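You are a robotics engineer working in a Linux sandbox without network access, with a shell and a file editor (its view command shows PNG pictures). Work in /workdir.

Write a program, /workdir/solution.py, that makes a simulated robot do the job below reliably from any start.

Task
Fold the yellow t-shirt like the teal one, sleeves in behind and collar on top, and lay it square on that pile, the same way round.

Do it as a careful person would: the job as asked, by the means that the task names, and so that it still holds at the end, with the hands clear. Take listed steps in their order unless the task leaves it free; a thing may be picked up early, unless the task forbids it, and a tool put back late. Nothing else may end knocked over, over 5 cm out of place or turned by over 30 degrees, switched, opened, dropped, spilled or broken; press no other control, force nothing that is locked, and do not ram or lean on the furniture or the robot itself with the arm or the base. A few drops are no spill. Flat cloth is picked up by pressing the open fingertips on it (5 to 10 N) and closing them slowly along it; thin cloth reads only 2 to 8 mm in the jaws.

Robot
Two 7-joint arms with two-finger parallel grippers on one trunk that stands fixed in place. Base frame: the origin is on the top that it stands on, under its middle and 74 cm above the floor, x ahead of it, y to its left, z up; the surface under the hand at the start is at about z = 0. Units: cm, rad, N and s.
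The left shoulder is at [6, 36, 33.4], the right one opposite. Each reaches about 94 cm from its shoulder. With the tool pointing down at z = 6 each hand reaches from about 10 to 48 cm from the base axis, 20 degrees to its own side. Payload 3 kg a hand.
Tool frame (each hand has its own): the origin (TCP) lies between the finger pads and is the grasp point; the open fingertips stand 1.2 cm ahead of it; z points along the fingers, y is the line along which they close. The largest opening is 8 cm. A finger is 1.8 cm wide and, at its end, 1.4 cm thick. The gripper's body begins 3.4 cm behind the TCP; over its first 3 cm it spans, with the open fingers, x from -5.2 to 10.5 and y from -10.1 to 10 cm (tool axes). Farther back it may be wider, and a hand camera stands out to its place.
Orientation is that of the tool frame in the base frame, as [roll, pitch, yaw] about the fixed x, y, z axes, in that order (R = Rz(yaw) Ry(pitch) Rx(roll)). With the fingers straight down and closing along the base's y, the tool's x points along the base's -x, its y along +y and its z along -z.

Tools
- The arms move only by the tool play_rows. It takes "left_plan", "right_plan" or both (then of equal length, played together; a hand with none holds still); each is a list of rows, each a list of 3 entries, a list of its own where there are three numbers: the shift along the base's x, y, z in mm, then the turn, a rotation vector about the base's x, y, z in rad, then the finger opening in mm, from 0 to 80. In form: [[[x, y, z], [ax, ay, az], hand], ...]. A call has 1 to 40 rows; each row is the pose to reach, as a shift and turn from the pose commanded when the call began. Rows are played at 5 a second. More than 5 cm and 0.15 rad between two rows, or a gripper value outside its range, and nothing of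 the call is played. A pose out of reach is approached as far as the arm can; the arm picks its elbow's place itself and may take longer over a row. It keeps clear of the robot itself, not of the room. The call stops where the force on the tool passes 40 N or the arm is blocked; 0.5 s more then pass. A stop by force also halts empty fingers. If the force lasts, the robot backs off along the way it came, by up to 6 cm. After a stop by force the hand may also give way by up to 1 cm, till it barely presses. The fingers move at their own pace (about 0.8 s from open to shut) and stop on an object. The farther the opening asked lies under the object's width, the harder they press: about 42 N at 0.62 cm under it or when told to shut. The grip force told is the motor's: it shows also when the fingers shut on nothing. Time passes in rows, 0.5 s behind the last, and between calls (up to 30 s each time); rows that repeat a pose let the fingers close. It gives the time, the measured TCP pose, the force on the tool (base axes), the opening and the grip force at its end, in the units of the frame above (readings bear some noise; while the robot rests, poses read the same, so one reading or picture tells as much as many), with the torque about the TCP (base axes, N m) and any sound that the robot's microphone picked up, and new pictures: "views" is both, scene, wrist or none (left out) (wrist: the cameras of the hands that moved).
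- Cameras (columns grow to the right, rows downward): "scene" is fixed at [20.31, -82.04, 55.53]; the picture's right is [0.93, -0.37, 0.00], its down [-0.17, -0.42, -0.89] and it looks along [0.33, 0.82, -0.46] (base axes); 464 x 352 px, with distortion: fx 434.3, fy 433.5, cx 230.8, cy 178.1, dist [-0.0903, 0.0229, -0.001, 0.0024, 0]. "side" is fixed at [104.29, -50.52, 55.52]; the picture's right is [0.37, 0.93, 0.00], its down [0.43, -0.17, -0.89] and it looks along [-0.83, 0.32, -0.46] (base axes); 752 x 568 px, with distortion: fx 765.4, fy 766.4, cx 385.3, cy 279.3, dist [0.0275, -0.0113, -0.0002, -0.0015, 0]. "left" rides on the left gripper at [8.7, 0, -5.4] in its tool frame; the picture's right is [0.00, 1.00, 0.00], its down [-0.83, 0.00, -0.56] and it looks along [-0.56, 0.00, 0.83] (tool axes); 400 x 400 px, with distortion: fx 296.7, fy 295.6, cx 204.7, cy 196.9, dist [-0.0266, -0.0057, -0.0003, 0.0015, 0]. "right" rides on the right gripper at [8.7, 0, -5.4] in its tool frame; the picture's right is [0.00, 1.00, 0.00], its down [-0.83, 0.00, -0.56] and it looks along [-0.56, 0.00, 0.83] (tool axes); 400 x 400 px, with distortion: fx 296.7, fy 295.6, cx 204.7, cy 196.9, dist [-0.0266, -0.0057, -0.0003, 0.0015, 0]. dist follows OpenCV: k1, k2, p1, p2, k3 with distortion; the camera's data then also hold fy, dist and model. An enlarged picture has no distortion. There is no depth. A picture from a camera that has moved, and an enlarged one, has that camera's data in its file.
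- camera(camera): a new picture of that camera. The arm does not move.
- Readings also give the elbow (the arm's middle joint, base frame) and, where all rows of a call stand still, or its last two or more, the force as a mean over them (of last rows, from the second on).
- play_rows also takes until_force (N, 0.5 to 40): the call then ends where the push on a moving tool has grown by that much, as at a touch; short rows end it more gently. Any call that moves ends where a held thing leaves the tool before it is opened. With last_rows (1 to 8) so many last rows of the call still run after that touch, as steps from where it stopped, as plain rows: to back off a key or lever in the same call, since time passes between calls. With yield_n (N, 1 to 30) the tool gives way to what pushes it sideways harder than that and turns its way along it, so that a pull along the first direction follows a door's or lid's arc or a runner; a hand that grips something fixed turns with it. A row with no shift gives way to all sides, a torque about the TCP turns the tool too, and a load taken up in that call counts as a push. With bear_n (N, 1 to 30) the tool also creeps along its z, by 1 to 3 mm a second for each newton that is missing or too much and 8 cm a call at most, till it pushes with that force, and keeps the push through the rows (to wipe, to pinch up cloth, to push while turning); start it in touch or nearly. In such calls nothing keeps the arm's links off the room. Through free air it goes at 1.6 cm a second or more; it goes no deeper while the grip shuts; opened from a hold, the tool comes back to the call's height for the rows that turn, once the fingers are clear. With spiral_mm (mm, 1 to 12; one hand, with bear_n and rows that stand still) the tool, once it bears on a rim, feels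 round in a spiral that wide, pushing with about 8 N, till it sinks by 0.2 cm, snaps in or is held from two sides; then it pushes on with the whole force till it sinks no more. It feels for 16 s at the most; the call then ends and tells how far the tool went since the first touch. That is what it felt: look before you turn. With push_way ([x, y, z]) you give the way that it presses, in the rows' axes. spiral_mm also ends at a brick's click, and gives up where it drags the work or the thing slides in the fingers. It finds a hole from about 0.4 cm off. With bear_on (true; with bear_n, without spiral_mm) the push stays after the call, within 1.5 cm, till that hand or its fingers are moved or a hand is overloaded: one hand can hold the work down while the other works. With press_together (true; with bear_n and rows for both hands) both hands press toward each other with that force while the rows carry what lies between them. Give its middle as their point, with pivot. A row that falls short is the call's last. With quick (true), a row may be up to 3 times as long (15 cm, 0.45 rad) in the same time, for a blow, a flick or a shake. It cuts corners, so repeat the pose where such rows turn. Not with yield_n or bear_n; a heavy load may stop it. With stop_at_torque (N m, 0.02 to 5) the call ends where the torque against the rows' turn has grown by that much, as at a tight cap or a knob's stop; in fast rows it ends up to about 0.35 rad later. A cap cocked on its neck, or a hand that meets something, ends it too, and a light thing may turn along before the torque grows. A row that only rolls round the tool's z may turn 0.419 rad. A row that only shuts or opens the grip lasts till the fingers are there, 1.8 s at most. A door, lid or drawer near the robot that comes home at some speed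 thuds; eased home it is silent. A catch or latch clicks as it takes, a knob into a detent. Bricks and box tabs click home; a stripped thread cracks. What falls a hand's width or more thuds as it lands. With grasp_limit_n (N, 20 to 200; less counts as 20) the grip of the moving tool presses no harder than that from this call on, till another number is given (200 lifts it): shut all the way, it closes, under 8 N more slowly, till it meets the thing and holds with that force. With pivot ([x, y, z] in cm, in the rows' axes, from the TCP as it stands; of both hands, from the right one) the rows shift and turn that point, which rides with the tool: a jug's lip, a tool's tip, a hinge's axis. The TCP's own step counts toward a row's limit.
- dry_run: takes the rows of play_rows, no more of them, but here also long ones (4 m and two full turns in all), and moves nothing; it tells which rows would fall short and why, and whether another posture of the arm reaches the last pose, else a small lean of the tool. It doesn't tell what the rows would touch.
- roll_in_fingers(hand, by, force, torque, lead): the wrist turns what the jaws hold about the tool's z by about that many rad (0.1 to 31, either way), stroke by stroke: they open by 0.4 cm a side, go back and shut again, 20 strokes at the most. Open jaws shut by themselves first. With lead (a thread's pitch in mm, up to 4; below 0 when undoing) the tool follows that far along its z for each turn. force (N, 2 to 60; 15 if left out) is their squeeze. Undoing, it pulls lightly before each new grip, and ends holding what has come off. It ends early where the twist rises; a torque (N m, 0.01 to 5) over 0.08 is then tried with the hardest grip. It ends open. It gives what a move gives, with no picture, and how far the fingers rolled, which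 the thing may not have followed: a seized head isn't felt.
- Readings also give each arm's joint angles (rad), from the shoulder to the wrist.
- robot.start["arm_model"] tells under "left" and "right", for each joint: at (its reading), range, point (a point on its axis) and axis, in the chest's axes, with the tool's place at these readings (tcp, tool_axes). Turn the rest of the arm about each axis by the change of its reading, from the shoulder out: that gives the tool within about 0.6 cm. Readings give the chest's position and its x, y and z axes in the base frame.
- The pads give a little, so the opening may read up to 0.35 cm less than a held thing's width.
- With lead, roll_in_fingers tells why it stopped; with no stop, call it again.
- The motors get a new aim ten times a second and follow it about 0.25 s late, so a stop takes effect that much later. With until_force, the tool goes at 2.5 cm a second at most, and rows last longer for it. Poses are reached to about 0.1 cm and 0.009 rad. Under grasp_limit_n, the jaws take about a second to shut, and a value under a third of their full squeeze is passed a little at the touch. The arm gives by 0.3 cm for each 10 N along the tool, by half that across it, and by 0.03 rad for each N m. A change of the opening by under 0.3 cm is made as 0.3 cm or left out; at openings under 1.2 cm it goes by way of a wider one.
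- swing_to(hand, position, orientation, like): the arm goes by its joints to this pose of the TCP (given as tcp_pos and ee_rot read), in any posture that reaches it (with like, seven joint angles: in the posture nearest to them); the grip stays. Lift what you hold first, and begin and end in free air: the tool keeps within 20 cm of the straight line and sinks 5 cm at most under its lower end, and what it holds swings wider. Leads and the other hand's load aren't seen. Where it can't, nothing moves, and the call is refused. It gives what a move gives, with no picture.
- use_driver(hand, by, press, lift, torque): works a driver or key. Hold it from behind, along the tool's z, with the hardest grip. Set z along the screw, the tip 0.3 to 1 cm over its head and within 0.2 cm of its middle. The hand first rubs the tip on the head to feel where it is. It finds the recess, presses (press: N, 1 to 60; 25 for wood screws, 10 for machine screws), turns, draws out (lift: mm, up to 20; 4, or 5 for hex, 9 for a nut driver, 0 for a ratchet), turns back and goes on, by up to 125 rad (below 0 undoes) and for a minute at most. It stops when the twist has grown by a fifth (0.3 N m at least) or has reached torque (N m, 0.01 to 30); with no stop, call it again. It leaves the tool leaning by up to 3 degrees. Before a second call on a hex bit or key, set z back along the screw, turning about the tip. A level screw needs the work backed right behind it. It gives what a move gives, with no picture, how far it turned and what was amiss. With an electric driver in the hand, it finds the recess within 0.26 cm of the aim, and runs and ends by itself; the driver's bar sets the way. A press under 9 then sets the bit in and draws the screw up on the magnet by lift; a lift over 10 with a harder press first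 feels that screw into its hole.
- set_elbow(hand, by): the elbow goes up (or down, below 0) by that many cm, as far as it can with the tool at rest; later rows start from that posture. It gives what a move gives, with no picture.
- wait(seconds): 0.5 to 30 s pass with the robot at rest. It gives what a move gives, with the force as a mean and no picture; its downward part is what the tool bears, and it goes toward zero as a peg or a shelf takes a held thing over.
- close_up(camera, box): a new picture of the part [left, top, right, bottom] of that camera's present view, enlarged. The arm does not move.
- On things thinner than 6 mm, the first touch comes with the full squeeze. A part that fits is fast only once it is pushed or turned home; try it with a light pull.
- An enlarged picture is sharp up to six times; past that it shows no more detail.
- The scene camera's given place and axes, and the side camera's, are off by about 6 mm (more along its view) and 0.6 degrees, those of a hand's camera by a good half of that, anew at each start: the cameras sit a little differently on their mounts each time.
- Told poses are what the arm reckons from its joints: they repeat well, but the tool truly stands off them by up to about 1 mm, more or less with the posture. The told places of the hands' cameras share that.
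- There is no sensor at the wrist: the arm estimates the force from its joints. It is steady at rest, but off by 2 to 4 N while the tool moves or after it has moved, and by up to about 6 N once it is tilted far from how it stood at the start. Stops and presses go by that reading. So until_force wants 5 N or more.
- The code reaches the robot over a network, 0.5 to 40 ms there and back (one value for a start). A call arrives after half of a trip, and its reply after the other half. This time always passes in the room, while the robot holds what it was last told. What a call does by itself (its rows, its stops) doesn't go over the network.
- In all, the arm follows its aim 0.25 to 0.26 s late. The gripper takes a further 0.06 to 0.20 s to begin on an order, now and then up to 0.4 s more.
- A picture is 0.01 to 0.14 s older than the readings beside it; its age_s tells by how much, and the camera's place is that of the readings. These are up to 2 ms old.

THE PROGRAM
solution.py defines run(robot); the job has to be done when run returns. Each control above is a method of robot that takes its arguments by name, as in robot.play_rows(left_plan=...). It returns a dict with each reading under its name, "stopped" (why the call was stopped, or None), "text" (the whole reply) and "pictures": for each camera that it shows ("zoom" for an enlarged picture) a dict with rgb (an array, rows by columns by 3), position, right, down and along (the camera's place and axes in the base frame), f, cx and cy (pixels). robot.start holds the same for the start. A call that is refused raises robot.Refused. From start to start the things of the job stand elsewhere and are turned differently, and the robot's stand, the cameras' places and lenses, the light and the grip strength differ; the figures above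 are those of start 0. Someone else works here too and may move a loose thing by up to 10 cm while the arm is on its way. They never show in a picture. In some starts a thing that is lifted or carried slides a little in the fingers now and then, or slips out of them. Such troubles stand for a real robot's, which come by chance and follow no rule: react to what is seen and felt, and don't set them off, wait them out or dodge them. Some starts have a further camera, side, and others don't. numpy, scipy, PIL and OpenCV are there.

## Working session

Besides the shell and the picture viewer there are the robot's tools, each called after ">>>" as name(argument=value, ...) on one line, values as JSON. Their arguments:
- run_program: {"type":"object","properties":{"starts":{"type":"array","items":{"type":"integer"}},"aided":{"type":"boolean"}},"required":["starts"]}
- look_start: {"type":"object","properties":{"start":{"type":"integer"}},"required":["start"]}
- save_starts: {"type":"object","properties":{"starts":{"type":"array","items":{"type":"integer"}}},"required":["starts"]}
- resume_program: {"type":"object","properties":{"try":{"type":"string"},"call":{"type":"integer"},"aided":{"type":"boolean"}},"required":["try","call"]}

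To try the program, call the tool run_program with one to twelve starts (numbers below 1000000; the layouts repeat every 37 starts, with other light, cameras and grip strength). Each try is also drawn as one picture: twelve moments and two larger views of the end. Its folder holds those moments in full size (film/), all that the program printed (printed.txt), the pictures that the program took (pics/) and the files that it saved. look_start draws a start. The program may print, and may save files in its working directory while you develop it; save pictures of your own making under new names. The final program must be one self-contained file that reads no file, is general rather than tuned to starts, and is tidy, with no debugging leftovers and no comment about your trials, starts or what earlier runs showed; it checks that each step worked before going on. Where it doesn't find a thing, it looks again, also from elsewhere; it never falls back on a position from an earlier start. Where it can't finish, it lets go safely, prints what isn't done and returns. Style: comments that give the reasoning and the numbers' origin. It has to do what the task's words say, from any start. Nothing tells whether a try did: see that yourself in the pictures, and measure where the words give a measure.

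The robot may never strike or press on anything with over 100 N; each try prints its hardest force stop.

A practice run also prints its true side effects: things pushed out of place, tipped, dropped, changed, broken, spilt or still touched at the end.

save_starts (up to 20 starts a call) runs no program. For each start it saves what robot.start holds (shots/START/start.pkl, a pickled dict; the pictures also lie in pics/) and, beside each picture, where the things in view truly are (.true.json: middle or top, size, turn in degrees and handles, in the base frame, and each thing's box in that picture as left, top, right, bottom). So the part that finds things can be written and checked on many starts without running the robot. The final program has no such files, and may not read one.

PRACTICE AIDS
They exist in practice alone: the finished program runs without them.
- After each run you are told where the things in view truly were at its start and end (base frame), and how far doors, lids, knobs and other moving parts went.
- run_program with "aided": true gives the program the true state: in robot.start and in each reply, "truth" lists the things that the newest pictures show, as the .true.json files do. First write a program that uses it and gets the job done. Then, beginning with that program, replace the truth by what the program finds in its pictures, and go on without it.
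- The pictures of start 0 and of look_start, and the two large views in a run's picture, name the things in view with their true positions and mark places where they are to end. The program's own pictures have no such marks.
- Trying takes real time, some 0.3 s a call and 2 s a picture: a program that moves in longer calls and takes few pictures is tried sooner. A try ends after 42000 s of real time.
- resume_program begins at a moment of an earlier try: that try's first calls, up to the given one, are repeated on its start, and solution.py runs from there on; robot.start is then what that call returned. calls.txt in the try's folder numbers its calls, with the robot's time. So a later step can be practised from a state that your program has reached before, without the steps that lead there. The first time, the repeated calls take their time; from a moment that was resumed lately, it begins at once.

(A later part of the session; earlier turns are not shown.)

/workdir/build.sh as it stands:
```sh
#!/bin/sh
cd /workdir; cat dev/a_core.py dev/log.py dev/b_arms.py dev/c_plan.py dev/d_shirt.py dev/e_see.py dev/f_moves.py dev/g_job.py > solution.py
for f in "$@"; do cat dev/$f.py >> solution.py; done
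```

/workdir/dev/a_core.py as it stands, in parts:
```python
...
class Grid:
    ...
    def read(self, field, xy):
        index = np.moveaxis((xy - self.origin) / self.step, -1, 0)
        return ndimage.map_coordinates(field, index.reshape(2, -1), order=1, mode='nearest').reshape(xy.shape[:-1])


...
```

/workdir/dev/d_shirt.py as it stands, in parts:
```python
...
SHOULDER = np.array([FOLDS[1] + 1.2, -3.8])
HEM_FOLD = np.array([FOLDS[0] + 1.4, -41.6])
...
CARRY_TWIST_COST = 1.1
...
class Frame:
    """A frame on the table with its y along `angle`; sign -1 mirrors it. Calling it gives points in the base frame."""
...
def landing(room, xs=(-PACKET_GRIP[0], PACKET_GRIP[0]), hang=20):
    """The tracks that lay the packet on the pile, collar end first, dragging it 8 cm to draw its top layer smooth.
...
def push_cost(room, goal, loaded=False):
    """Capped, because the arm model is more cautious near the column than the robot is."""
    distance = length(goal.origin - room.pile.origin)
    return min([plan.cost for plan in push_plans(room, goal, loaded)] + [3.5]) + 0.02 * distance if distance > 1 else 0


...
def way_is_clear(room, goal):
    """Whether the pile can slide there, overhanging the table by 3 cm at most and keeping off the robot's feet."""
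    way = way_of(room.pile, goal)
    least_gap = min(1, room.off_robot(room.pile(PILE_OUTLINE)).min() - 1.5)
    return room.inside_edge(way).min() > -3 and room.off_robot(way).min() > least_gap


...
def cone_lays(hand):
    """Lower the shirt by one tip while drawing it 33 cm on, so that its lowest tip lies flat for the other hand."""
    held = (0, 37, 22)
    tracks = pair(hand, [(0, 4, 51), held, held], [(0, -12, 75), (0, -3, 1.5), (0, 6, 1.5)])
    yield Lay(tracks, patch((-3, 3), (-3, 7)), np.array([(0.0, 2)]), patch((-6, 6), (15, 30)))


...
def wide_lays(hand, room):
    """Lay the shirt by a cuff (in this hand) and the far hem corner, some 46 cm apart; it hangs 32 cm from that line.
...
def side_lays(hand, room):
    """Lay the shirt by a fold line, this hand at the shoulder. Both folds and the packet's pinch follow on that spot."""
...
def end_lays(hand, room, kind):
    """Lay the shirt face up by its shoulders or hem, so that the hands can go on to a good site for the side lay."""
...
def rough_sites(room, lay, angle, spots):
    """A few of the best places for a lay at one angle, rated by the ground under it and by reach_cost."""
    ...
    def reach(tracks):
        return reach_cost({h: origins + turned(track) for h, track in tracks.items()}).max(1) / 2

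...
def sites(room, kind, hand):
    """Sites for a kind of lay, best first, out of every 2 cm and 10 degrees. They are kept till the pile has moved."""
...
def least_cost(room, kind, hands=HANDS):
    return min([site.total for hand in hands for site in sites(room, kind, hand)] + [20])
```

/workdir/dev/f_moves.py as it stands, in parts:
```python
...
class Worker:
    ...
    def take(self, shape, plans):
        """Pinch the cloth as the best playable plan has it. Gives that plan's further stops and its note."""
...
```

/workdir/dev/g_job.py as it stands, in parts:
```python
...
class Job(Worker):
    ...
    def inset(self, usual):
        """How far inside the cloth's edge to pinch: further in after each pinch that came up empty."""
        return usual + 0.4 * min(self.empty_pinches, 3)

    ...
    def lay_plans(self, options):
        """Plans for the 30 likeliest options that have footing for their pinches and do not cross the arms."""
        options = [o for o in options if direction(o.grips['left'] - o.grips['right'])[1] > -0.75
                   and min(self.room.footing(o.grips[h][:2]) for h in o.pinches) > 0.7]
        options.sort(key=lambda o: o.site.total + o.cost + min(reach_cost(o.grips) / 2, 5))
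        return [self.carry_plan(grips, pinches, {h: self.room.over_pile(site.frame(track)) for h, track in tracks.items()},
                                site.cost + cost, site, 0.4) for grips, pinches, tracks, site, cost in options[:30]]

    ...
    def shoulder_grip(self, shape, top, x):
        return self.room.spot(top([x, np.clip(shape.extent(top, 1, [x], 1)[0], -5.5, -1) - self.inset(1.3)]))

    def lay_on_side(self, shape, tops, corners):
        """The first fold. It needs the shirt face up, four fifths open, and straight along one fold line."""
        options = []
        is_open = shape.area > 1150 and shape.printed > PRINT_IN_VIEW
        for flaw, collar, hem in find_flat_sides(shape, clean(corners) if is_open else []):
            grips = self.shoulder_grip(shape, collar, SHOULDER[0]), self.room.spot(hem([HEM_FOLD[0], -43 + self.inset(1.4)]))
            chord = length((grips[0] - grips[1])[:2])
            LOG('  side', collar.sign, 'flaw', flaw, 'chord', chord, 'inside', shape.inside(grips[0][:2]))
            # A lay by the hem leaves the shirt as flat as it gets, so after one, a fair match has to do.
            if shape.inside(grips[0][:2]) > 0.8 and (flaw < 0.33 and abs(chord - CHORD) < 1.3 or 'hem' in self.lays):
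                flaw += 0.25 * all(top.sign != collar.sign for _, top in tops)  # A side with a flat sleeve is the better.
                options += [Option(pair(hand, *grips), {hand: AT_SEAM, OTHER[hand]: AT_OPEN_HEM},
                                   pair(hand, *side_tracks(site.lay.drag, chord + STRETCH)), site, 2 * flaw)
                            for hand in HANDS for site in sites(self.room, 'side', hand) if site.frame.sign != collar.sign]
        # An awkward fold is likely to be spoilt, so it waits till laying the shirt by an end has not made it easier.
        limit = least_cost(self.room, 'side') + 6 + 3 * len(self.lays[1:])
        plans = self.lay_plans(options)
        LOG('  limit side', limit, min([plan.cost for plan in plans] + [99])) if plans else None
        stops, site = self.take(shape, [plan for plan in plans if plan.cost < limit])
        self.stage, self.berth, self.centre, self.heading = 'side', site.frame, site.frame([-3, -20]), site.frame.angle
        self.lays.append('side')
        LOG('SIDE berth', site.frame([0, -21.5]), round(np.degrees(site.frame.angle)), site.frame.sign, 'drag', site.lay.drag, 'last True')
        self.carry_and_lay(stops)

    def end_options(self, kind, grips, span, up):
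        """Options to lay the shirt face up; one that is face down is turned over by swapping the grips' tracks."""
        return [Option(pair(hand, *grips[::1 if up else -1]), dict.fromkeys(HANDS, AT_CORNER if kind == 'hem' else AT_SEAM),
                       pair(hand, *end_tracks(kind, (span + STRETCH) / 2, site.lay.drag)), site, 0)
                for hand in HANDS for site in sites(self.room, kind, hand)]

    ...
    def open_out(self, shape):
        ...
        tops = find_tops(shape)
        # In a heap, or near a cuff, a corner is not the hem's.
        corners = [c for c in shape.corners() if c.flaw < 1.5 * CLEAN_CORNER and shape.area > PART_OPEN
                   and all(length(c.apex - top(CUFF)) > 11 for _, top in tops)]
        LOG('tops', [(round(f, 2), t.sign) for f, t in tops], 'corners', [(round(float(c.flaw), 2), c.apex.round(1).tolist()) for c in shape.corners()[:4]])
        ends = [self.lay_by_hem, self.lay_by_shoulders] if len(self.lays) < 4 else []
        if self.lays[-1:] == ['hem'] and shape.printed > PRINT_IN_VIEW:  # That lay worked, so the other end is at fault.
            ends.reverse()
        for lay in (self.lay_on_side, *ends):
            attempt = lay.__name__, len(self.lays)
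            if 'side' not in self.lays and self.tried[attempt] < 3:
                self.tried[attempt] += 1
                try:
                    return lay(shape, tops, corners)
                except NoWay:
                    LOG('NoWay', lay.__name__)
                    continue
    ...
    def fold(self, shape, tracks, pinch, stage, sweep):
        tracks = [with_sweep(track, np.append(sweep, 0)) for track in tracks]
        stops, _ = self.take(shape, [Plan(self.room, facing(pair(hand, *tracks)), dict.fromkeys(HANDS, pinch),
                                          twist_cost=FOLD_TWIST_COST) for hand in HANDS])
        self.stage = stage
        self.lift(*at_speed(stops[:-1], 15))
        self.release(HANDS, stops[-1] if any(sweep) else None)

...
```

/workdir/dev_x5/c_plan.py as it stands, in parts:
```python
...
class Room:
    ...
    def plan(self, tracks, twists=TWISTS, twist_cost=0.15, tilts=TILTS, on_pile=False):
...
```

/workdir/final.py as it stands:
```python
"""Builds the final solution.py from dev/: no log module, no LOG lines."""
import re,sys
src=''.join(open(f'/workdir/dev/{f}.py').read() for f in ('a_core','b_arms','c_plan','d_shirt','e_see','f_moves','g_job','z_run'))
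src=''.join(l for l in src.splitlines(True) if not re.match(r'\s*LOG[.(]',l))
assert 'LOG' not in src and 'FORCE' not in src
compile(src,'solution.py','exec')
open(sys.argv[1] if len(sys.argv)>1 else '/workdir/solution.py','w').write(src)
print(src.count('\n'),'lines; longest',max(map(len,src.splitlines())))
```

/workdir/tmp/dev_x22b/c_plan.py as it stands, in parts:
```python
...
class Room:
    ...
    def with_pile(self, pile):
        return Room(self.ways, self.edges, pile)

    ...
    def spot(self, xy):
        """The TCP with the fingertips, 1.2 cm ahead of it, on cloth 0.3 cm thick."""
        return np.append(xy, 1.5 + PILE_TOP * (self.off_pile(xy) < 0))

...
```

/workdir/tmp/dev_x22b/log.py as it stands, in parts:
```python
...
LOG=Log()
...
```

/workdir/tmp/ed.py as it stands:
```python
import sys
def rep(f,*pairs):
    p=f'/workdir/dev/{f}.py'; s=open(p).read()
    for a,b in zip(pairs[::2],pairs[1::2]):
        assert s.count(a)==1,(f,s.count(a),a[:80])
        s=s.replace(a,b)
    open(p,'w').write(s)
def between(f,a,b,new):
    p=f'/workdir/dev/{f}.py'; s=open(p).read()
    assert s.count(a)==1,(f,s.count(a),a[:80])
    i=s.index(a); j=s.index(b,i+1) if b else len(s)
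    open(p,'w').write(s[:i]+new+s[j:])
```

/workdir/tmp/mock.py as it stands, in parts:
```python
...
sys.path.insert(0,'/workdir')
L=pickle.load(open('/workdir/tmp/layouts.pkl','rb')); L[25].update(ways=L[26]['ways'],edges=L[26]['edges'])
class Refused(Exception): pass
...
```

```bash
cd /workdir; cat dev/a_core.py dev/b_arms.py
```

```text
"""Fold the yellow t-shirt like the teal one and lay it square on that pile.

Two-finger grippers cannot smooth cloth, but cloth that hangs from a taut edge smooths itself. So nearly every
step is a lay: pinch two points, lift the shirt clear, and draw it down onto the table along a slope.

  open    Lift the heap by one tip, pinch the tip that trails, and lay the shirt out wide between them. Then lay
          it by its hem corners or by its shoulders until it is face up with one side flat.
  side    Pinch the two ends of that side's fold line and lay the shirt face down: the side ends up on its back.
  strip   Fold the other side and its sleeve onto the back.
  packet  Fold the hem up to the shoulders.
  landed  Lift the packet by its fold and lay it on the pile, which turns it over: collar on top, sleeves behind.
  home    If the pile was slid aside, to clear the table or to bring it within reach of both hands, slide it back.

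The hand cameras measure the shirt after every step. A step that went wrong is repeated, or the shirt is opened
again. Units are cm, rad, N and s in the base frame. Costs are plain numbers: below 1 is easy, above 5 is doubtful.
"""
import collections
import itertools
import re

import cv2
import numpy as np
from scipy import ndimage, optimize
from scipy.spatial.transform import Rotation

HANDS = ('left', 'right')
OTHER = {'left': 'right', 'right': 'left'}
SIDE = {'left': 1, 'right': -1}
# From the robot's data: the shoulders' places, and the hand camera's place and tilt (atan(0.56 / 0.83)) on the tool.
BASE = {'left': np.array([6.0, 36.0]), 'right': np.array([6.0, -36.0])}
CAMERA_AT = np.array([8.7, 0.0, -5.4])
CAMERA_SLANT = 0.594
# Red : green : blue of the table top in neutral light; it serves as the grey card.
TABLE_TINT = np.array([0.78, 1, 0.78])


def unit(angle):
    return np.stack([np.cos(angle), np.sin(angle)], -1)


def bearing(v):
    return np.arctan2(v[..., 1], v[..., 0])


def wrap(angle):
    return (angle + np.pi) % (2 * np.pi) - np.pi


def length(v):
    return np.linalg.norm(v, axis=-1)


def direction(v):
    return v / (length(v)[..., None] + 1e-9)


# ---------------------------------------------------------------------------------------------------------------------
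# Pictures
# ---------------------------------------------------------------------------------------------------------------------

def project(pic, points):
    """Pixel column and row of points, by OpenCV's lens model; -99 for points behind or far beside the view."""
    d = points - np.asarray(pic['position'])
    depth = d @ np.asarray(pic['along'])
    ahead = depth > 1
    depth = np.where(ahead, depth, 1)
    x, y = d @ np.asarray(pic['right']) / depth, d @ np.asarray(pic['down']) / depth
    r2 = x * x + y * y
    k1, k2, p1, p2, k3 = pic.get('dist', np.zeros(5))
    radial = 1 + r2 * (k1 + r2 * (k2 + r2 * k3))
    u = pic['f'] * (x * radial + 2 * p1 * x * y + p2 * (r2 + 2 * x * x)) + pic['cx']
    v = pic.get('fy', pic['f']) * (y * radial + p1 * (r2 + 2 * y * y) + 2 * p2 * x * y) + pic['cy']
    good = ahead & (r2 < 1.5)  # The picture's corner is at about 0.9; far beyond it the polynomial folds back.
    return np.where(good, u, -99).astype(np.float32), np.where(good, v, -99).astype(np.float32)


def hsv(rgb):
    """Hue in degrees, saturation and value from 0 to 1, with the grain blurred away."""
    return cv2.split(cv2.cvtColor(cv2.GaussianBlur(rgb, (0, 0), 0.8).astype(np.float32) / 255, cv2.COLOR_RGB2HSV))


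# Hue and saturation hardly change in shadow, so the tests rest on them. The bands lie round the things' own hues
# (yellow 50, table 120, teal 175 degrees) and leave room for what remains of a camera's colour cast.
def is_yellow(rgb):
    h, s, v = hsv(rgb)
    return (h > 33) & (h < 66) & (s > 0.48) & (v > 0.08)


def is_teal(rgb):
    h, s, v = hsv(rgb)
    return (h > 164) & (h < 200) & (s > 0.33) & (v > 0.12)


def is_table(rgb):
    h, s, v = hsv(rgb)
    return (h > 62) & (h < 152) & (s > 0.1) & (s < 0.5) & (v > 0.1)


def balanced(pic, gains):
    return dict(pic, rgb=(pic['rgb'] * gains).round().astype(np.uint8))


def colour_gains(pic, table_points):
    """Channel gains that undo the colour cast: first from points known to be table, then from all that looks like it."""
    u, v = project(pic, table_points)
    seen = (np.minimum(u, v) > 0) & (u < pic['rgb'].shape[1]) & (v < pic['rgb'].shape[0])
    samples, gains = pic['rgb'][v[seen].astype(int), u[seen].astype(int)], np.ones(3)
    for _ in range(2):
        if len(samples) > 40:
            gains = TABLE_TINT / np.median((samples + 1.0) / (samples[:, 1:2] + 1.0), axis=0)
            gains /= gains.max()
        samples = pic['rgb'][is_table(balanced(pic, gains)['rgb'])]
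    return gains


class Grid:
    """A square map of the table. There is no depth, so pictures are read onto it at a known height."""

    def __init__(self, centre, half, step):
        self.step = step
        self.origin = np.asarray(centre[:2], float) - half
        self.n = int(2 * half / step)
        self.xy = self.origin + step * np.moveaxis(np.indices((self.n, self.n)), 0, -1)

    def sample(self, pic, image, z, outside=0):
        u, v = project(pic, np.dstack([self.xy, np.full((self.n, self.n), z)]))
        return cv2.remap(image.astype(np.float32), u, v, cv2.INTER_LINEAR, borderValue=outside)

    def read(self, field, xy):
        index = np.moveaxis((xy - self.origin) / self.step, -1, 0)
        return ndimage.map_coordinates(field, index.reshape(2, -1), order=1, mode='nearest').reshape(xy.shape[:-1])


def largest(mask):
    labels, count = ndimage.label(mask)
    if not count:
        return mask
    return labels == 1 + np.argmax(np.bincount(labels.ravel())[1:])


def find_table(pics):
    """The table's four outward directions, and the distance of its edge from the origin along each.

    Table and cloth vote for a cell, the brown floor against it, and anything else (the robot may hide the table)
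    mildly against it. The table is the rectangle with the most votes.
    """
    grid = Grid((25, 0), 95, 1.0)
    score = np.zeros((grid.n, grid.n))
    for pic in pics:
        rgb = pic['rgb']
        top = is_table(rgb) | is_yellow(rgb) | is_teal(rgb)
        h, s, _ = hsv(rgb)
        vote = np.where(top, 1.0, np.where((s > 0.1) & (h < 45), -1.0, -0.3))
        score += grid.sample(pic, vote, 0.0)
    score = np.clip(score, -1, 1)
    seen = score != 0
    xy, score = grid.xy[seen], score[seen]
    best = (-np.inf,)
    for angle in np.radians(np.arange(0, 90)):
        ways = unit(angle + np.arange(4) * np.pi / 2)
        along = np.rint(xy @ ways.T).astype(int)
        edges = np.full(4, 30)
        for k in list(range(4)) * 3:  # Each edge in turn goes to its best place, given the other three.
            inside = (np.delete(along, k, 1) <= np.delete(edges, k)).all(1)
            gain = np.cumsum(np.bincount(along[inside, k].clip(0), score[inside]))
            edges[k] = np.argmax(gain)
        if gain.max() > best[0]:
            best = (gain.max(), ways, edges.astype(float))
    return best[1], best[2]


# ---------------------------------------------------------------------------------------------------------------------
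# Poses and motion
#
# A pose is [x, y, z, yaw, lean x, lean y, opening in mm]. Yaw is the bearing of the line across the fingers' closing
# line, away from the hand camera; it is not wrapped, so it also tells how far the wrist is wound. Lean is the way
# and the angle by which the fingers point off the vertical. A stop is a dict of poses by hand, with an optional speed.
# ---------------------------------------------------------------------------------------------------------------------

def pose(xy, z, yaw, lean=(0, 0), grip=0):
    return np.array([xy[0], xy[1], z, yaw, lean[0], lean[1], grip], float)


def changed(p, z=None, grip=None):
    p = np.array(p, float)
    p[2] = p[2] if z is None else z
    p[6] = p[6] if grip is None else grip
    return p


def attitude(p):
    tip = np.stack([p[..., 5], -p[..., 4], 0 * p[..., 4]], -1)
    return Rotation.from_rotvec(tip) * Rotation.from_euler('z', p[..., 3]) * Rotation.from_euler('y', np.pi)


def shifted(p, by):
    return p + np.pad(by, (0, 7 - len(by)))


def backed(p, by, grip=None):
    """The pose drawn back along the fingers."""
    return changed(shifted(p, attitude(p).apply([0, 0, -by])), grip=grip)


def middle_yaw(hand, xy):
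    """The yaw that puts the last joint in the middle of its range, which lies at -0.785 rad in arm_model."""
    return bearing(xy[..., :2] - BASE[hand]) - SIDE[hand] * 0.785


def camera_pose(at, target, yaw=None):
    """The pose that puts the hand camera at a place and aims it at a point of the table."""
    d = np.append(target, 0) - at
    yaw = bearing(d) if yaw is None else yaw
    p = pose(at, at[2], yaw, direction(d[:2]) * np.arctan2(length(d[:2]), -d[2]) - CAMERA_SLANT * unit(yaw), 80)
    return shifted(p, -attitude(p).apply(CAMERA_AT))


class Arms:
    """Turns poses and stops into the robot's calls, and keeps its latest reading."""

    def __init__(self, robot):
        self.robot = robot
        self.reading = robot.start
        self.grip = {h: 10 * min(self.width(h), 8.0) for h in HANDS}

    def width(self, hand):
        return self.reading[hand + '_width']

    def now(self, hand):
        place = np.array(self.reading[hand + '_tcp_pos'])
        turn = Rotation.from_euler('xyz', self.reading[hand + '_ee_rot'])
        z = turn.apply([0, 0, 1])
        lean = direction(z[:2]) * np.arctan2(length(z[:2]), -z[2])
        x = (Rotation.from_rotvec([-lean[1], lean[0], 0]) * turn).apply([-1, 0, 0])
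        middle = middle_yaw(hand, place)
        return pose(place, place[2], middle + wrap(bearing(x) - middle), lean, self.grip[hand])

    def steps(self, stops):
        """One pose a row through the stops, and the row at which each stop is reached.

        At 5 rows a second, 23 cm/s and 0.13 rad a row stay under the limits of 5 cm and 0.15 rad.
        """
        at = {h: self.now(h) for h in HANDS if any(h in stop for stop in stops)}
        steps, ends = [], []
        for stop in stops:
            goal = {h: stop.get(h, at[h]) for h in at}
            count = max(max(5 * length(goal[h][:3] - at[h][:3]) / stop.get('speed', 23),
                            length(goal[h][3:6] - at[h][3:6]) / 0.13) for h in at)
            for t in np.linspace(0, 1, 1 + max(1, int(np.ceil(count - 1e-6))))[1:]:
                steps.append({h: changed(at[h] + t * (goal[h] - at[h]), grip=goal[h][6]) for h in at})
            at = goal
            ends.append(len(steps) - 1)
        return steps, ends

    def plans(self, steps):
        """The steps as rows for play_rows; past half a turn the rotation vector goes on growing instead of flipping."""
        plans = {}
        for hand in steps[0]:
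            start, path = self.now(hand), np.array([step[hand] for step in steps])
            turns = (attitude(path) * attitude(start).inv()).as_rotvec()
            for before, turn in zip(turns, turns[1:]):
                other_way = turn - 2 * np.pi * direction(turn)
                if length(other_way - before) < length(turn - before):
                    turn[:] = other_way
            plans[hand + '_plan'] = [[(10 * (p - start)[:3]).tolist(), turn.tolist(), float(p[6])]
                                     for p, turn in zip(path, turns)]
        return plans

    def move(self, *stops, views='none', **options):
        """Go through the stops, 40 rows or 2.5 rad a call at most. False if the arms were stopped or fell short.

        A row that falls short ends its call. Hanging cloth forgives 3 cm, so up to three such misses are passed over.
        """
        steps, misses = self.steps(stops)[0], 0
        while steps:
            turned = [max(length(step[h][3:6] - steps[0][h][3:6]) for h in step) for step in steps[:40]]
            count = int(np.argmax(np.append(turned, 9) > 2.5))
            self.reading = self.robot.play_rows(**self.plans(steps[:count]),
                                                views=views if count == len(steps) else 'none', **options)
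            short = re.search(r'as far as the arm can: row (\d+)', self.reading['text'])
            done = int(short[1]) if short else count
            last, steps = steps[done - 1], steps[done:]
            self.grip.update({h: p[6] for h, p in last.items()})
            LOG.call(self, last, done, options)
            misses += bool(short)
            if self.reading['stopped'] or misses > 3:
                return False
            if short and max(length(self.now(h)[:3] - p[:3]) for h, p in last.items()) > 3:
                return False
            if short and steps:
                steps = self.steps(steps)[0]
        return True

    def first_miss(self, stops):
        """By dry_run: the hands that would fall short and the stop that they would be heading for, or None."""
        steps, ends = self.steps(stops)
        keep = np.union1d(ends, np.linspace(0, len(steps) - 1, 40 - len(stops)).round().astype(int))
        try:
            text = self.robot.dry_run(**self.plans([steps[i] for i in keep]))['text']
        except self.robot.Refused:
            LOG('   refused')
            return list(steps[0]), len(stops) - 1
        misses = sorted((int(row), hand) for hand, row in re.findall(r'(left|right) hand would fall short: row (\d+)', text))
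        if not misses:
            return None
        row, hand = misses[0]
        LOG('   dry', hand, 'stop', int(np.searchsorted(ends, keep[row - 1])), 'of', len(stops), steps[keep[row - 1]][hand][:6].round(1), re.findall(r'\(row \d+: ([^;]*; [^;]*)', text)[:1])
        return [hand], int(np.searchsorted(ends, keep[row - 1]))

    def swing(self, hand, p):
        """Go by the joints, into the elbow-up posture that the plans reckon with. False if the arm did not get there."""
        if length(p[:3] - self.now(hand)[:3]) < 0.5 and length(p[3:6] - self.now(hand)[3:6]) < 0.03:
            return True
        try:
            self.reading = self.robot.swing_to(hand=hand, position=p[:3].tolist(),
                                               orientation=attitude(p).as_euler('xyz').tolist(), like=posture(hand, p))
        except self.robot.Refused:
            LOG('   swing refused', hand, p[:6].round(1))
            return False
        LOG.call(self, {hand: p}, 'swing', '')
        return not self.reading['stopped']

    def picture(self, camera):
        return self.robot.camera(camera=camera)['pictures'][camera]
```

```bash
cd /workdir; grep -vE "^(LOOK|WATCH|SURVEY|PUSHED|m[0-9]+ )" tmp/mock/x_start5/log.txt | cut -c1-200 | sed -n 24,90p; sed -n 1,75p dev/air.py | head -80
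```

```text
sites side left [6.5, 6.7, 12.2]
sites side right [11.7, 11.8, 12.0]
sites hem left [1.6, 1.7, 2.0]
sites hem right [1.9, 2.6, 2.7]
sites shoulders left [4.0, 4.1, 4.4]
sites shoulders right [2.0, 2.1, 2.4]
sites wide left [1.6, 1.7, 1.7]
sites wide right [0.6, 0.6, 0.7]
waiting [12.0, 0.0] 11.28
plan cost 0.0 extra 0.0 tries 0 swings 1
PUSH left [12.0, 0.0] lean 0.0 yaw 1.57 at [-10.15, -0.0]
   pile 0.06 ([0.0, -0.0], np.float64(0.1))
area 231 print 0.0
tops [] corners [(0.25, [41.3, 54.4]), (0.33, [27.7, 58.9]), (0.76, [33.6, 35.7]), (1.0, [25.5, 40.3])]
NoWay lay_on_side
NoWay lay_by_hem
NoWay lay_by_shoulders
CONE [39.78, 53.45] lobe 0 0
sites cone left [0.0, 0.0, 0.0]
sites cone right [0.1, 0.1, 0.1]
plan cost 1.62 extra 1.6 tries 0 swings 1
  trailing cuffs [29.72, -0.59] picked [29.5, -1.04] farthest [22.75, 1.21]
plan cost 1.67 extra 1.56 tries 0 swings 1
WIDE [22.37, 30.64] 150 1 sleeve hand left laycost 0.0
stretch lacking -0.01
area 1087 print 0.0
tops [(0.09, 1), (0.33, -1)] corners [(0.52, [34.2, 53.0]), (0.76, [42.4, 3.9]), (1.16, [8.6, 9.0])]
NoWay lay_on_side
NoWay lay_by_hem
  shoulders [array([11.]), array([-11.])] up False
  limit shoulders 4.22 4.16
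plan cost 4.16 extra 3.57 tries 0 swings 1
END LAY shoulders [30.03, 7.65] 190 drag 11
area 1504 print 39.25
tops [(0.06, -1), (0.07, 1)] corners [(0.29, [48.9, 27.6]), (0.3, [54.7, -4.7]), (0.66, [15.9, 31.2]), (0.69, [24.8, -19.2])]
   flat? [48.89, 27.58] 0.07 -0.04 -0.11 -0.0
  side 1.0 flaw 0.07 chord 37.89 inside 1.12
   flat? [54.69, -4.66] 0.07 -0.2 0.05 -0.0
  side -1.0 flaw 0.09 chord 38.17 inside 1.1
  limit side 12.54 13.06
NoWay lay_on_side
NoWay lay_by_hem
NoWay lay_by_shoulders
CONE [24.87, -16.75] cuff -1
plan cost 3.76 extra 3.62 tries 0 swings 1
  trailing cuffs [29.72, -0.59] picked [29.5, -1.04] farthest [22.75, 1.21]
plan cost 1.67 extra 1.56 tries 0 swings 1
WIDE [22.37, 30.64] 150 1 sleeve hand left laycost 0.0
stretch lacking 0.01
area 1087 print 0.0
tops [(0.09, 1), (0.33, -1)] corners [(0.52, [34.2, 53.0]), (0.76, [42.4, 3.9]), (1.16, [8.6, 9.0])]
NoWay lay_on_side
NoWay lay_by_hem
  shoulders [array([11.]), array([-11.])] up False
  limit shoulders 4.22 4.16
plan cost 4.16 extra 3.57 tries 0 swings 1
END LAY shoulders [30.03, 7.65] 190 drag 11
area 1504 print 39.25
tops [(0.06, -1), (0.07, 1)] corners [(0.29, [48.9, 27.6]), (0.3, [54.7, -4.7]), (0.66, [15.9, 31.2]), (0.69, [24.8, -19.2])]
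   flat? [48.89, 27.58] 0.07 -0.04 -0.11 -0.0
  side 1.0 flaw 0.07 chord 37.89 inside 1.12
   flat? [54.69, -4.66] 0.07 -0.2 0.05 -0.0
  side -1.0 flaw 0.09 chord 38.17 inside 1.1
  limit side 12.54 13.06
NoWay lay_on_side
NoWay lay_by_hem
NoWay lay_by_shoulders


# ---- practice only: a virtual shirt, to test the arms' motions without waking the cloth ----
import sys
def _stack():
    fr=sys._getframe(1); names={}
    while fr: names.setdefault(fr.f_code.co_name,fr.f_locals); fr=fr.f_back
    return names
class Virtual:
    poly=None; red=None; n=0; job=None
def _pic(arms,h):
    p=arms.now(h); M=attitude(p).as_matrix(); room=Virtual.job.room
    c=dict(position=p[:3]+M@[8.7,0,-5.4],right=M@[0,1,0],down=M@[-.829,0,-.56],along=M@[-.56,0,.829],f=296.7,cx=200,cy=200)
    v,u=np.indices((400,400)); d=c['along']+((u-c['cx'])/c['f'])[...,None]*c['right']+((v-c['cy'])/c['f'])[...,None]*c['down']
    im=np.zeros((400,400,3),np.uint8); im[:]=(90,120,95)
    def fill(poly,z,col,where=None):
        Q=(c['position']+d*((z-c['position'][2])/np.minimum(d[...,2:],-1e-3)))[...,:2]
        m=np.zeros((1000,1000),np.uint8); cv2.fillPoly(m,[np.int32(np.round((np.array(poly)+90)*5*8))],1,shift=3)
        q=((Q+90)*5).astype(np.float32); hit=cv2.remap(m,q[...,0],q[...,1],cv2.INTER_NEAREST)>0
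        if where: hit&=where(Q)
        im[hit]=col
    fill(room.pile(PILE_OUTLINE),3.8,(40,120,125))
    for poly,col in ((Virtual.poly,(190,160,50)),(Virtual.red,(200,40,30))):
        if poly is not None:
            fill(poly,0.6,col,lambda Q:room.off_pile(Q)>-0.5); fill(poly,4.7,col,lambda Q:room.off_pile(Q)<1)
    return dict(c,rgb=im)
_picture,_release,_width,_survey=Arms.picture,Worker.release,Arms.width,Job.survey
def picture(self,camera):
    if Virtual.poly is None: return _picture(self,camera)
    LOG.last={}; names=_stack()
    if 'shake_out' in names and 'watch' in names:
        Virtual.poly,Virtual.red=names['shake_out']['frame']([(-5,0),(5,2),(4,30),(-4,30)]),None
    return _pic(self,camera)
def release(self,hands,onward=None):
    _release(self,hands,onward); names=_stack(); H=HALF_OUTLINE; V=Virtual
    if 'recover' in names or 'put_down' in names or V.poly is None: return
    red=[(-3,-12),(3,-12),(3,-18),(-3,-18)]; V.red=None
    if 'shake_out' in names:
        site=names['shake_out']['site']; f=site.frame; V.n+=1; short=site.lay.pinches[0,1]+12.9; V.up=START%2==0
        if START%3==0 and V.n==1: V.poly=f([(-16,-30+short),(16,-30+short),(16,-14),(23,1),(-23,1),(-16,-14)])
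        else:
            pts=np.r_[H[6:0:-1],H[:10]*[-1,1]]-[4,-27]; pts=np.c_[pts@[0.785,0.62],short-pts@[-0.62,0.785]]
            V.poly=f(np.r_[[(24.5,1),(24.5,-3)],pts[1:],[(-24.5,-1),(-24.5,1)]])
            if V.up: V.red=f([(3,-10),(7,-10),(7,-6),(3,-6)])
    elif 'lay_by_end' in names:
        l=names['lay_by_end']; F=l['site'].frame; V.up=True; V.poly=F(mirrored(H))
        if V.up: V.red=F(red)
    elif 'lay_on_side' in names:
        F=self.berth; V.poly=F(np.r_[H*[-1,1],[(FOLDS[0],-43),(FOLDS[1],-2)],H[4::-1]]); V.up=False
        if V.up: V.red=F(red)
    elif 'fold_far_side' in names:
        V.poly=names['fold_far_side']['frame'](mirrored(np.r_[H[:5],[(FOLDS[1],-2),(FOLDS[0],-43)]]))
    elif 'fold_in_half' in names:
        f=names['fold_in_half']['frame']; V.poly=Frame(f([0,-10.6]),f.angle)(PILE_OUTLINE*0.93)
    elif 'transfer' in names: V.poly=self.room.pile(PILE_OUTLINE); V.red=self.room.pile(np.array(red)+[0,12])
def survey(self):
    if Virtual.poly is not None: return Shape(self.look(self.centre),self.centre,0.5)
    shape=_survey(self); Virtual.job=self
    if hasattr(self.arms.robot,'mock'): Virtual.poly=shape.outline; return shape
    c=shape.points.mean(0); h=min(HANDS,key=lambda h:length(c-BASE[h])); room=self.room
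    self.swing({OTHER[h]:PARKED[OTHER[h]][0]}); yaw=middle_yaw(h,c)
    self.arms.swing(h,pose(c,20,yaw)); self.arms.move({h:pose(c,6,yaw,grip=80)},{h:pose(c,2.5,yaw,grip=80),'speed':8},{h:pose(c,2.5,yaw)})
    k=np.argmin(room.edges-c@room.ways.T+100*((room.ways@(c-BASE[h]))<0)+100*(room.ways@(room.pile.origin-c)>15)); out=c+room.ways[k]*(room.edges[k]-c@room.ways[k]+20)
    self.arms.move({h:pose(c,30,yaw)},{h:pose(out,30,yaw)},{h:pose(out,30,yaw,grip=80)}); self.arms.reading=self.arms.robot.wait(seconds=1)
    LOG('DROPPED'); Virtual.poly=shape.outline
    return shape
_push=Worker.push_pile
def push_pile(self,goal,loaded):
    _push(self,goal,loaded)
    if loaded: Virtual.poly=self.room.pile(PILE_OUTLINE); Virtual.red=None
Worker.push_pile=push_pile
Arms.picture,Worker.release,Job.survey=picture,release,survey
Arms.width=lambda self,h:max(_width(self,h),0.3)
Shape.change=lambda *a:0
Log.shot=lambda *a:None
```

```bash
cd /workdir; cat > tmp/e4.py <<'EOF'
import sys; sys.path.insert(0,'/workdir/tmp')
from ed import *
rep('g_job','''    def lay_on_side(self, shape, tops, corners):
        """The first fold. It needs the shirt face up, four fifths open, and straight along one fold line."""
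''','''    def lay_on_side(self, shape, tops, corners, slack=(-np.inf, 6)):
        """The first fold. It needs the shirt face up, four fifths open, and straight along one fold line.

        `slack` is the range of costs to consider, above the best site's. It moves up with each lay that did not help.
        """
''','''        # An awkward fold is likely to be spoilt, so it waits till laying the shirt by an end has not made it easier.
        limit = least_cost(self.room, 'side') + 6 + 3 * len(self.lays[1:])
        plans = self.lay_plans(options)
        LOG('  limit side', limit, min([plan.cost for plan in plans] + [99])) if plans else None
        stops, site = self.take(shape, [plan for plan in plans if plan.cost < limit])
''','''        low, high = np.add(slack, least_cost(self.room, 'side') + 3 * len(self.lays[1:]))
        plans = self.lay_plans(options)
        LOG('  limit side', high, min([plan.cost for plan in plans] + [99])) if plans else None
        stops, site = self.take(shape, [plan for plan in plans if low <= plan.cost < high])
''','''    def end_options(self, kind''','''    def lay_on_side_awkwardly(self, shape, tops, corners):
        """An awkward fold is often spoilt, but it is better than shaking out a shirt that lies open."""
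        self.lay_on_side(shape, tops, corners, slack=(6, 14))

    def end_options(self, kind''',
"for lay in (self.lay_on_side, *ends):","for lay in (self.lay_on_side, *ends, self.lay_on_side_awkwardly):")
EOF
python tmp/e4.py; ./build.sh x17 air; (OMP_NUM_THREADS=1 timeout 560 python tmp/mock.py 5 1 3 > tmp/m1.txt 2>&1 &  OMP_NUM_THREADS=1 timeout 560 python tmp/mock.py 42 2 17 > tmp/m2.txt 2>&1; wait); cat tmp/m1.txt tmp/m2.txt;  for s in 5 1 3 42 2 17; do echo $s $(grep -E "FAILED|SETBACK|END [dl]|SIDE berth|limit side" tmp/mock/x_start$s/log.txt | cut -c1-60| head -9 | tr '\n' '|'); done
```

```text
5 sim 202 cpu 102.9
1 sim 215 cpu 107.8
3 sim 189 cpu 45.1
42 sim 201 cpu 109.6
2 sim 215 cpu 87.4
17 sim 189 cpu 43.5
5 limit side 12.54 13.06| limit side 20.54 13.06|SIDE berth [30.0, 18.0] 40 -1 drag 14 last True|END done|
1 limit side 11.25 5.91|SIDE berth [48.0, 28.0] 320 -1 drag 9 last True|END done|
3 limit side 7.66 2.02|SIDE berth [42.0, -6.0] 140 1 drag 4 last True|END done|
42 limit side 12.54 7.2|SIDE berth [40.0, 8.0] 50 1 drag 4 last True|END done|
2 limit side 15.34 10.12|SIDE berth [46.0, 22.0] 320 -1 drag 9 last True|END done|
17 limit side 8.32 3.12|SIDE berth [44.0, -4.0] 140 1 drag 4 last True|END done|
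```

```bash
cd /workdir; python final.py tmp/final_x23.py; awk 'length>124{print FNR": "length": "$0}' tmp/final_x23.py | cut -c1-170; grep -nEi "trial|start [0-9]|earlier run|run [0-9]|TODO|debug" tmp/final_x23.py
```

```text
2017 lines; longest 135
301: 125:         misses = sorted((int(row), hand) for hand, row in re.findall(r'(left|right) hand would fall short: row (\d+)', text))
773: 129:             if way_is_clear(room, goal) and push_cost(room, goal) + push_cost(room.with_pile(goal), room.pile) < 0.6 + 0.035 * x:
902: 126:     total = cost + reach(lay.tracks) + sum(np.min([extra + reach(tracks) for extra, tracks in step], 0) for step in lay.later)
931: 135:         lays = dict(cone=cone_lays(hand), wide=wide_lays(hand, room), side=side_lays(hand, room)).get(kind, end_lays(hand, room, kind))
934: 134:         found = [site for lay in lays for degrees in range(0, 360, 10) for site in rough_sites(room, lay, np.radians(degrees), spots)]
1110: 125:     return min((fit(shape, PILE_OUTLINE, Frame(middle, np.radians(degrees + 90 * k))) for k in range(4)), key=lambda f: f[0])
1159: 132:         outer, seam, inner = (cv2.remap(light, *project(pic, shape.raised(frame(NECKLINE + shifts + d * normal))), cv2.INTER_LINEAR)
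1331: 128:         poses = np.array([camera_pose(eye, target, middle_yaw(hand, target) + 0.9 * (k % 5 - 2)) for k, eye in enumerate(eyes)])
1366: 126:         return {h: poses[h][k] for h, k in zip(HANDS, np.unravel_index(total.argmin(), total.shape)) if h not in self.holding}
1657: 125:                 plans.append(Plan(self.room, {holder: track}, pinches, site.cost + later, (site.frame, sleeve_hand), twists))
1683: 135:         options = [Option(grips, {OTHER[holder]: AT_SEAM}, site.lay.tracks, site, 0) for site in sites(self.room, 'wide', sleeve_hand)]
1699: 125:             grips = self.shoulder_grip(shape, collar, SHOULDER[0]), self.room.spot(hem([HEM_FOLD[0], -43 + self.inset(1.4)]))
1781: 128:         grips += [(spot + self.inset(0) * unit(heading), heading, f'lobe {k}', 0) for k, (_, spot, heading) in enumerate(lobes)]
1897: 127:         plan = self.carry_plan(grips, dict.fromkeys(HANDS, AT_PACKET), landing(self.room, xs, hang), 0, None, CARRY_TWIST_COST)
1954: 125:         """Do the stage's step, or else repeat the one before it (a slip may have undone it), or else open the shirt anew."""
1307:        todo = list(goal)
1309:            todo = [h for h in todo if not self.arms.swing(h, goal[h])]
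1310:        if todo and len(goal) == 2:
1311:            first, second = todo[0], OTHER[todo[0]]
1313:                todo = [h for h in (first, second) if not self.arms.swing(h, goal[h])]
1314:        return todo
```

```bash
cd /workdir; cat > tmp/e5.py <<'EOF'
import sys; sys.path.insert(0,'/workdir/tmp')
from ed import *
rep('b_arms',"misses = sorted((int(row), hand) for hand, row in re.findall(","misses = sorted((int(row), hand)\n                        for hand, row in re.findall(")
rep('d_shirt',"            if way_is_clear(room, goal) and push_cost(room, goal) + push_cost(room.with_pile(goal), room.pile) < 0.6 + 0.035 * x:",
"            if (way_is_clear(room, goal)\n                    and push_cost(room, goal) + push_cost(room.with_pile(goal), room.pile) < 0.6 + 0.035 * x):",
"sum(np.min([extra + reach(tracks) for extra, tracks in step], 0) for step in lay.later)","sum(np.min([extra + reach(tracks) for extra, tracks in step], 0)\n                                           for step in lay.later)",
"        lays = dict(cone=cone_lays(hand), wide=wide_lays(hand, room), side=side_lays(hand, room)).get(kind, end_lays(hand, room, kind))",
"        lays = dict(cone=cone_lays(hand), wide=wide_lays(hand, room),\n                    side=side_lays(hand, room)).get(kind, end_lays(hand, room, kind))",
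"for degrees in range(0, 360, 10) for site in rough_sites(","for degrees in range(0, 360, 10)\n                 for site in rough_sites(")
rep('e_see',"Frame(middle, np.radians(degrees + 90 * k))) for k in range(4)), key=lambda f: f[0])","Frame(middle, np.radians(degrees + 90 * k))) for k in range(4)),\n               key=lambda f: f[0])",
"d * normal))), cv2.INTER_LINEAR)\n                              for d in (-0.55, 0, 0.55))","d * normal))),\n                                        cv2.INTER_LINEAR) for d in (-0.55, 0, 0.55))")
rep('f_moves',"0.9 * (k % 5 - 2)) for k, eye in enumerate(eyes)])","0.9 * (k % 5 - 2))\n                          for k, eye in enumerate(eyes)])",
"np.unravel_index(total.argmin(), total.shape)) if h not in self.holding}","np.unravel_index(total.argmin(), total.shape))\n                if h not in self.holding}")
rep('g_job',"pinches, site.cost + later, (site.frame, sleeve_hand), twists))","pinches, site.cost + later,\n                                  (site.frame, sleeve_hand), twists))",
"site.lay.tracks, site, 0) for site in sites(self.room, 'wide', sleeve_hand)]","site.lay.tracks, site, 0)\n                   for site in sites(self.room, 'wide', sleeve_hand)]",
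"grips = self.shoulder_grip(shape, collar, SHOULDER[0]), self.room.spot(hem([HEM_FOLD[0], -43 + self.inset(1.4)]))","grips = (self.shoulder_grip(shape, collar, SHOULDER[0]),\n                     self.room.spot(hem([HEM_FOLD[0], -43 + self.inset(1.4)])))",
"f'lobe {k}', 0) for k, (_, spot, heading)","f'lobe {k}', 0)\n                  for k, (_, spot, heading)",
"landing(self.room, xs, hang), 0, None, CARRY_TWIST_COST)","landing(self.room, xs, hang),\n                               0, None, CARRY_TWIST_COST)")
EOF
python tmp/e5.py; python final.py tmp/final_x23b.py; python - <<'EOF'
import ast
a,b=(ast.dump(ast.parse(open(f'/workdir/tmp/{f}.py').read())) for f in ('final_x23','final_x23b'))
print('same AST',a==b)
EOF
cat dev/x17.py dev/log.py | head -90
```

```text
2030 lines; longest 125
same AST True


def _picture(self, camera):
    LOG.last = self.robot.camera(camera=camera)
    return LOG.last['pictures'][camera]


Arms.picture = _picture


class Done(Exception):
    pass


class Test(Job):
    def see_shirt(self):
        shape = Job.see_shirt(self)
        if time.time() - LOG.t0 > CAP - dict(open=1500, side=900, strip=600, packet=300).get(self.stage, -600):
            raise Done
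        return shape

    def close_ups(self):
        for camera in ('scene', 'side'):
            try:
                pic = self.arms.robot.camera(camera=camera)['pictures'][camera]
                u, v = project(pic, np.append(self.room.pile.origin, 4.0))
                r = pic['f'] * 19 / length(np.append(self.room.pile.origin, 4.0) - pic['position'])
                rows, cols = pic['rgb'].shape[:2]
                self.arms.robot.close_up(camera=camera, box=[int(max(u - r, 0)), int(max(v - 0.75 * r, 0)), int(min(u + r, cols)), int(min(v + 0.75 * r, rows))])
            except Exception as e:
                LOG('no', camera, str(e)[:50])

    def check_landing(self, shape):
        self.close_ups()
        return Job.check_landing(self, shape)


def run(robot):
    global CAP
    CAP = 135 * 60
    try:
        Test(robot).run()
    except Done:
        LOG('END capped')
    except Exception:
        import traceback
        LOG('FAILED', traceback.format_exc()[-900:])


import os, time, json
class Log:
    def __init__(s): s.f=open('log.txt','a'); s.t0=time.time(); s.n=0
    def __call__(s,*a): print(*[np.round(x,2).tolist() if isinstance(x,(np.ndarray,float,np.floating)) else x for x in a],file=s.f,flush=True)
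    def call(s,arms,last,count,opt):
        l=arms.reading; s.n+=1
        o=[f"m{s.n} t={l['time_s']:.1f} real={time.time()-s.t0:.0f} rows={count}"]
        for h,p in last.items():
            e=length(arms.now(h)[:3]-p[:3])
            o.append(f"{h[0]}:{np.round(arms.now(h)[:6],1).tolist()} F{l[h+'_force']} w{l[h+'_width']}"+(f' ERR{e:.1f}' if e>0.6 else '')+f" e{length(links(h,arms.now(h))[0][ELBOW]-l[h+'_elbow']):.0f} q{np.round(l.get(h+'_joint angles',[0]),1).tolist()}".replace(', ',','))
        s(*o,opt or '', l['stopped'] or '')
        for line in l['text'].split('\n'):
            if line and not any(line.startswith(k) for k in ('time_s','left_','right_','chest','left joints','right joints','stopped','stops so far')): s('     |',line[:300])
    def truth(s,rep,tag=''):
        s(tag,'PICS',sorted(f[:3] for f in os.listdir('pics'))[-1] if os.path.isdir('pics') else '')
        for t in rep.get('truth',[]):
            if 'yellow' in t['name']: s(tag,'TRUTH',t['own_corners'],'neck',t['neck'],'open',t['lies_open'],'top',t['top_z'],'corners',t['corners'])
            elif 'teal' in t['name'] or 'white' in t['name']: s(tag,'TEAL' if 'teal' in t['name'] else 'TEALW',t['centre'],t.get('yaw'))
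    def shot(s,arms,tag,*cameras):
        for c in cameras:
            try: rep=arms.robot.camera(camera=c)
            except arms.robot.Refused: pass
        s.truth(rep,tag)
LOG=Log()
START=int(os.getcwd().split('start')[-1].split('_')[0]) if 'start' in os.getcwd() else -1
FORCE={}
```

```bash
cd /workdir; cat tmp/final_x23b.py dev/log.py dev/air.py > solution.py; (OMP_NUM_THREADS=1 timeout 400 python tmp/mock.py 13 > tmp/m1.txt 2>&1 &  OMP_NUM_THREADS=1 timeout 400 python tmp/mock.py 0 11 > tmp/m2.txt 2>&1; wait); cat tmp/m1.txt tmp/m2.txt; python final.py; cmp solution.py tmp/final_x23b.py && echo identical; cp -r dev tmp/dev_x23; python -c "
import numpy as np
s=np.random.default_rng(2030).integers(1000,1000000,12).tolist(); print(s,[k%37 for k in s])"
```

```text
13 sim 215 cpu 86.5
0 sim 190 cpu 39.1
11 sim 186 cpu 36.5
2030 lines; longest 125
identical
[61737, 396911, 61642, 806273, 37460, 836806, 568862, 374114, 434069, 151509, 772051, 404557] [21, 12, 0, 6, 16, 14, 24, 7, 22, 31, 9, 36]
```

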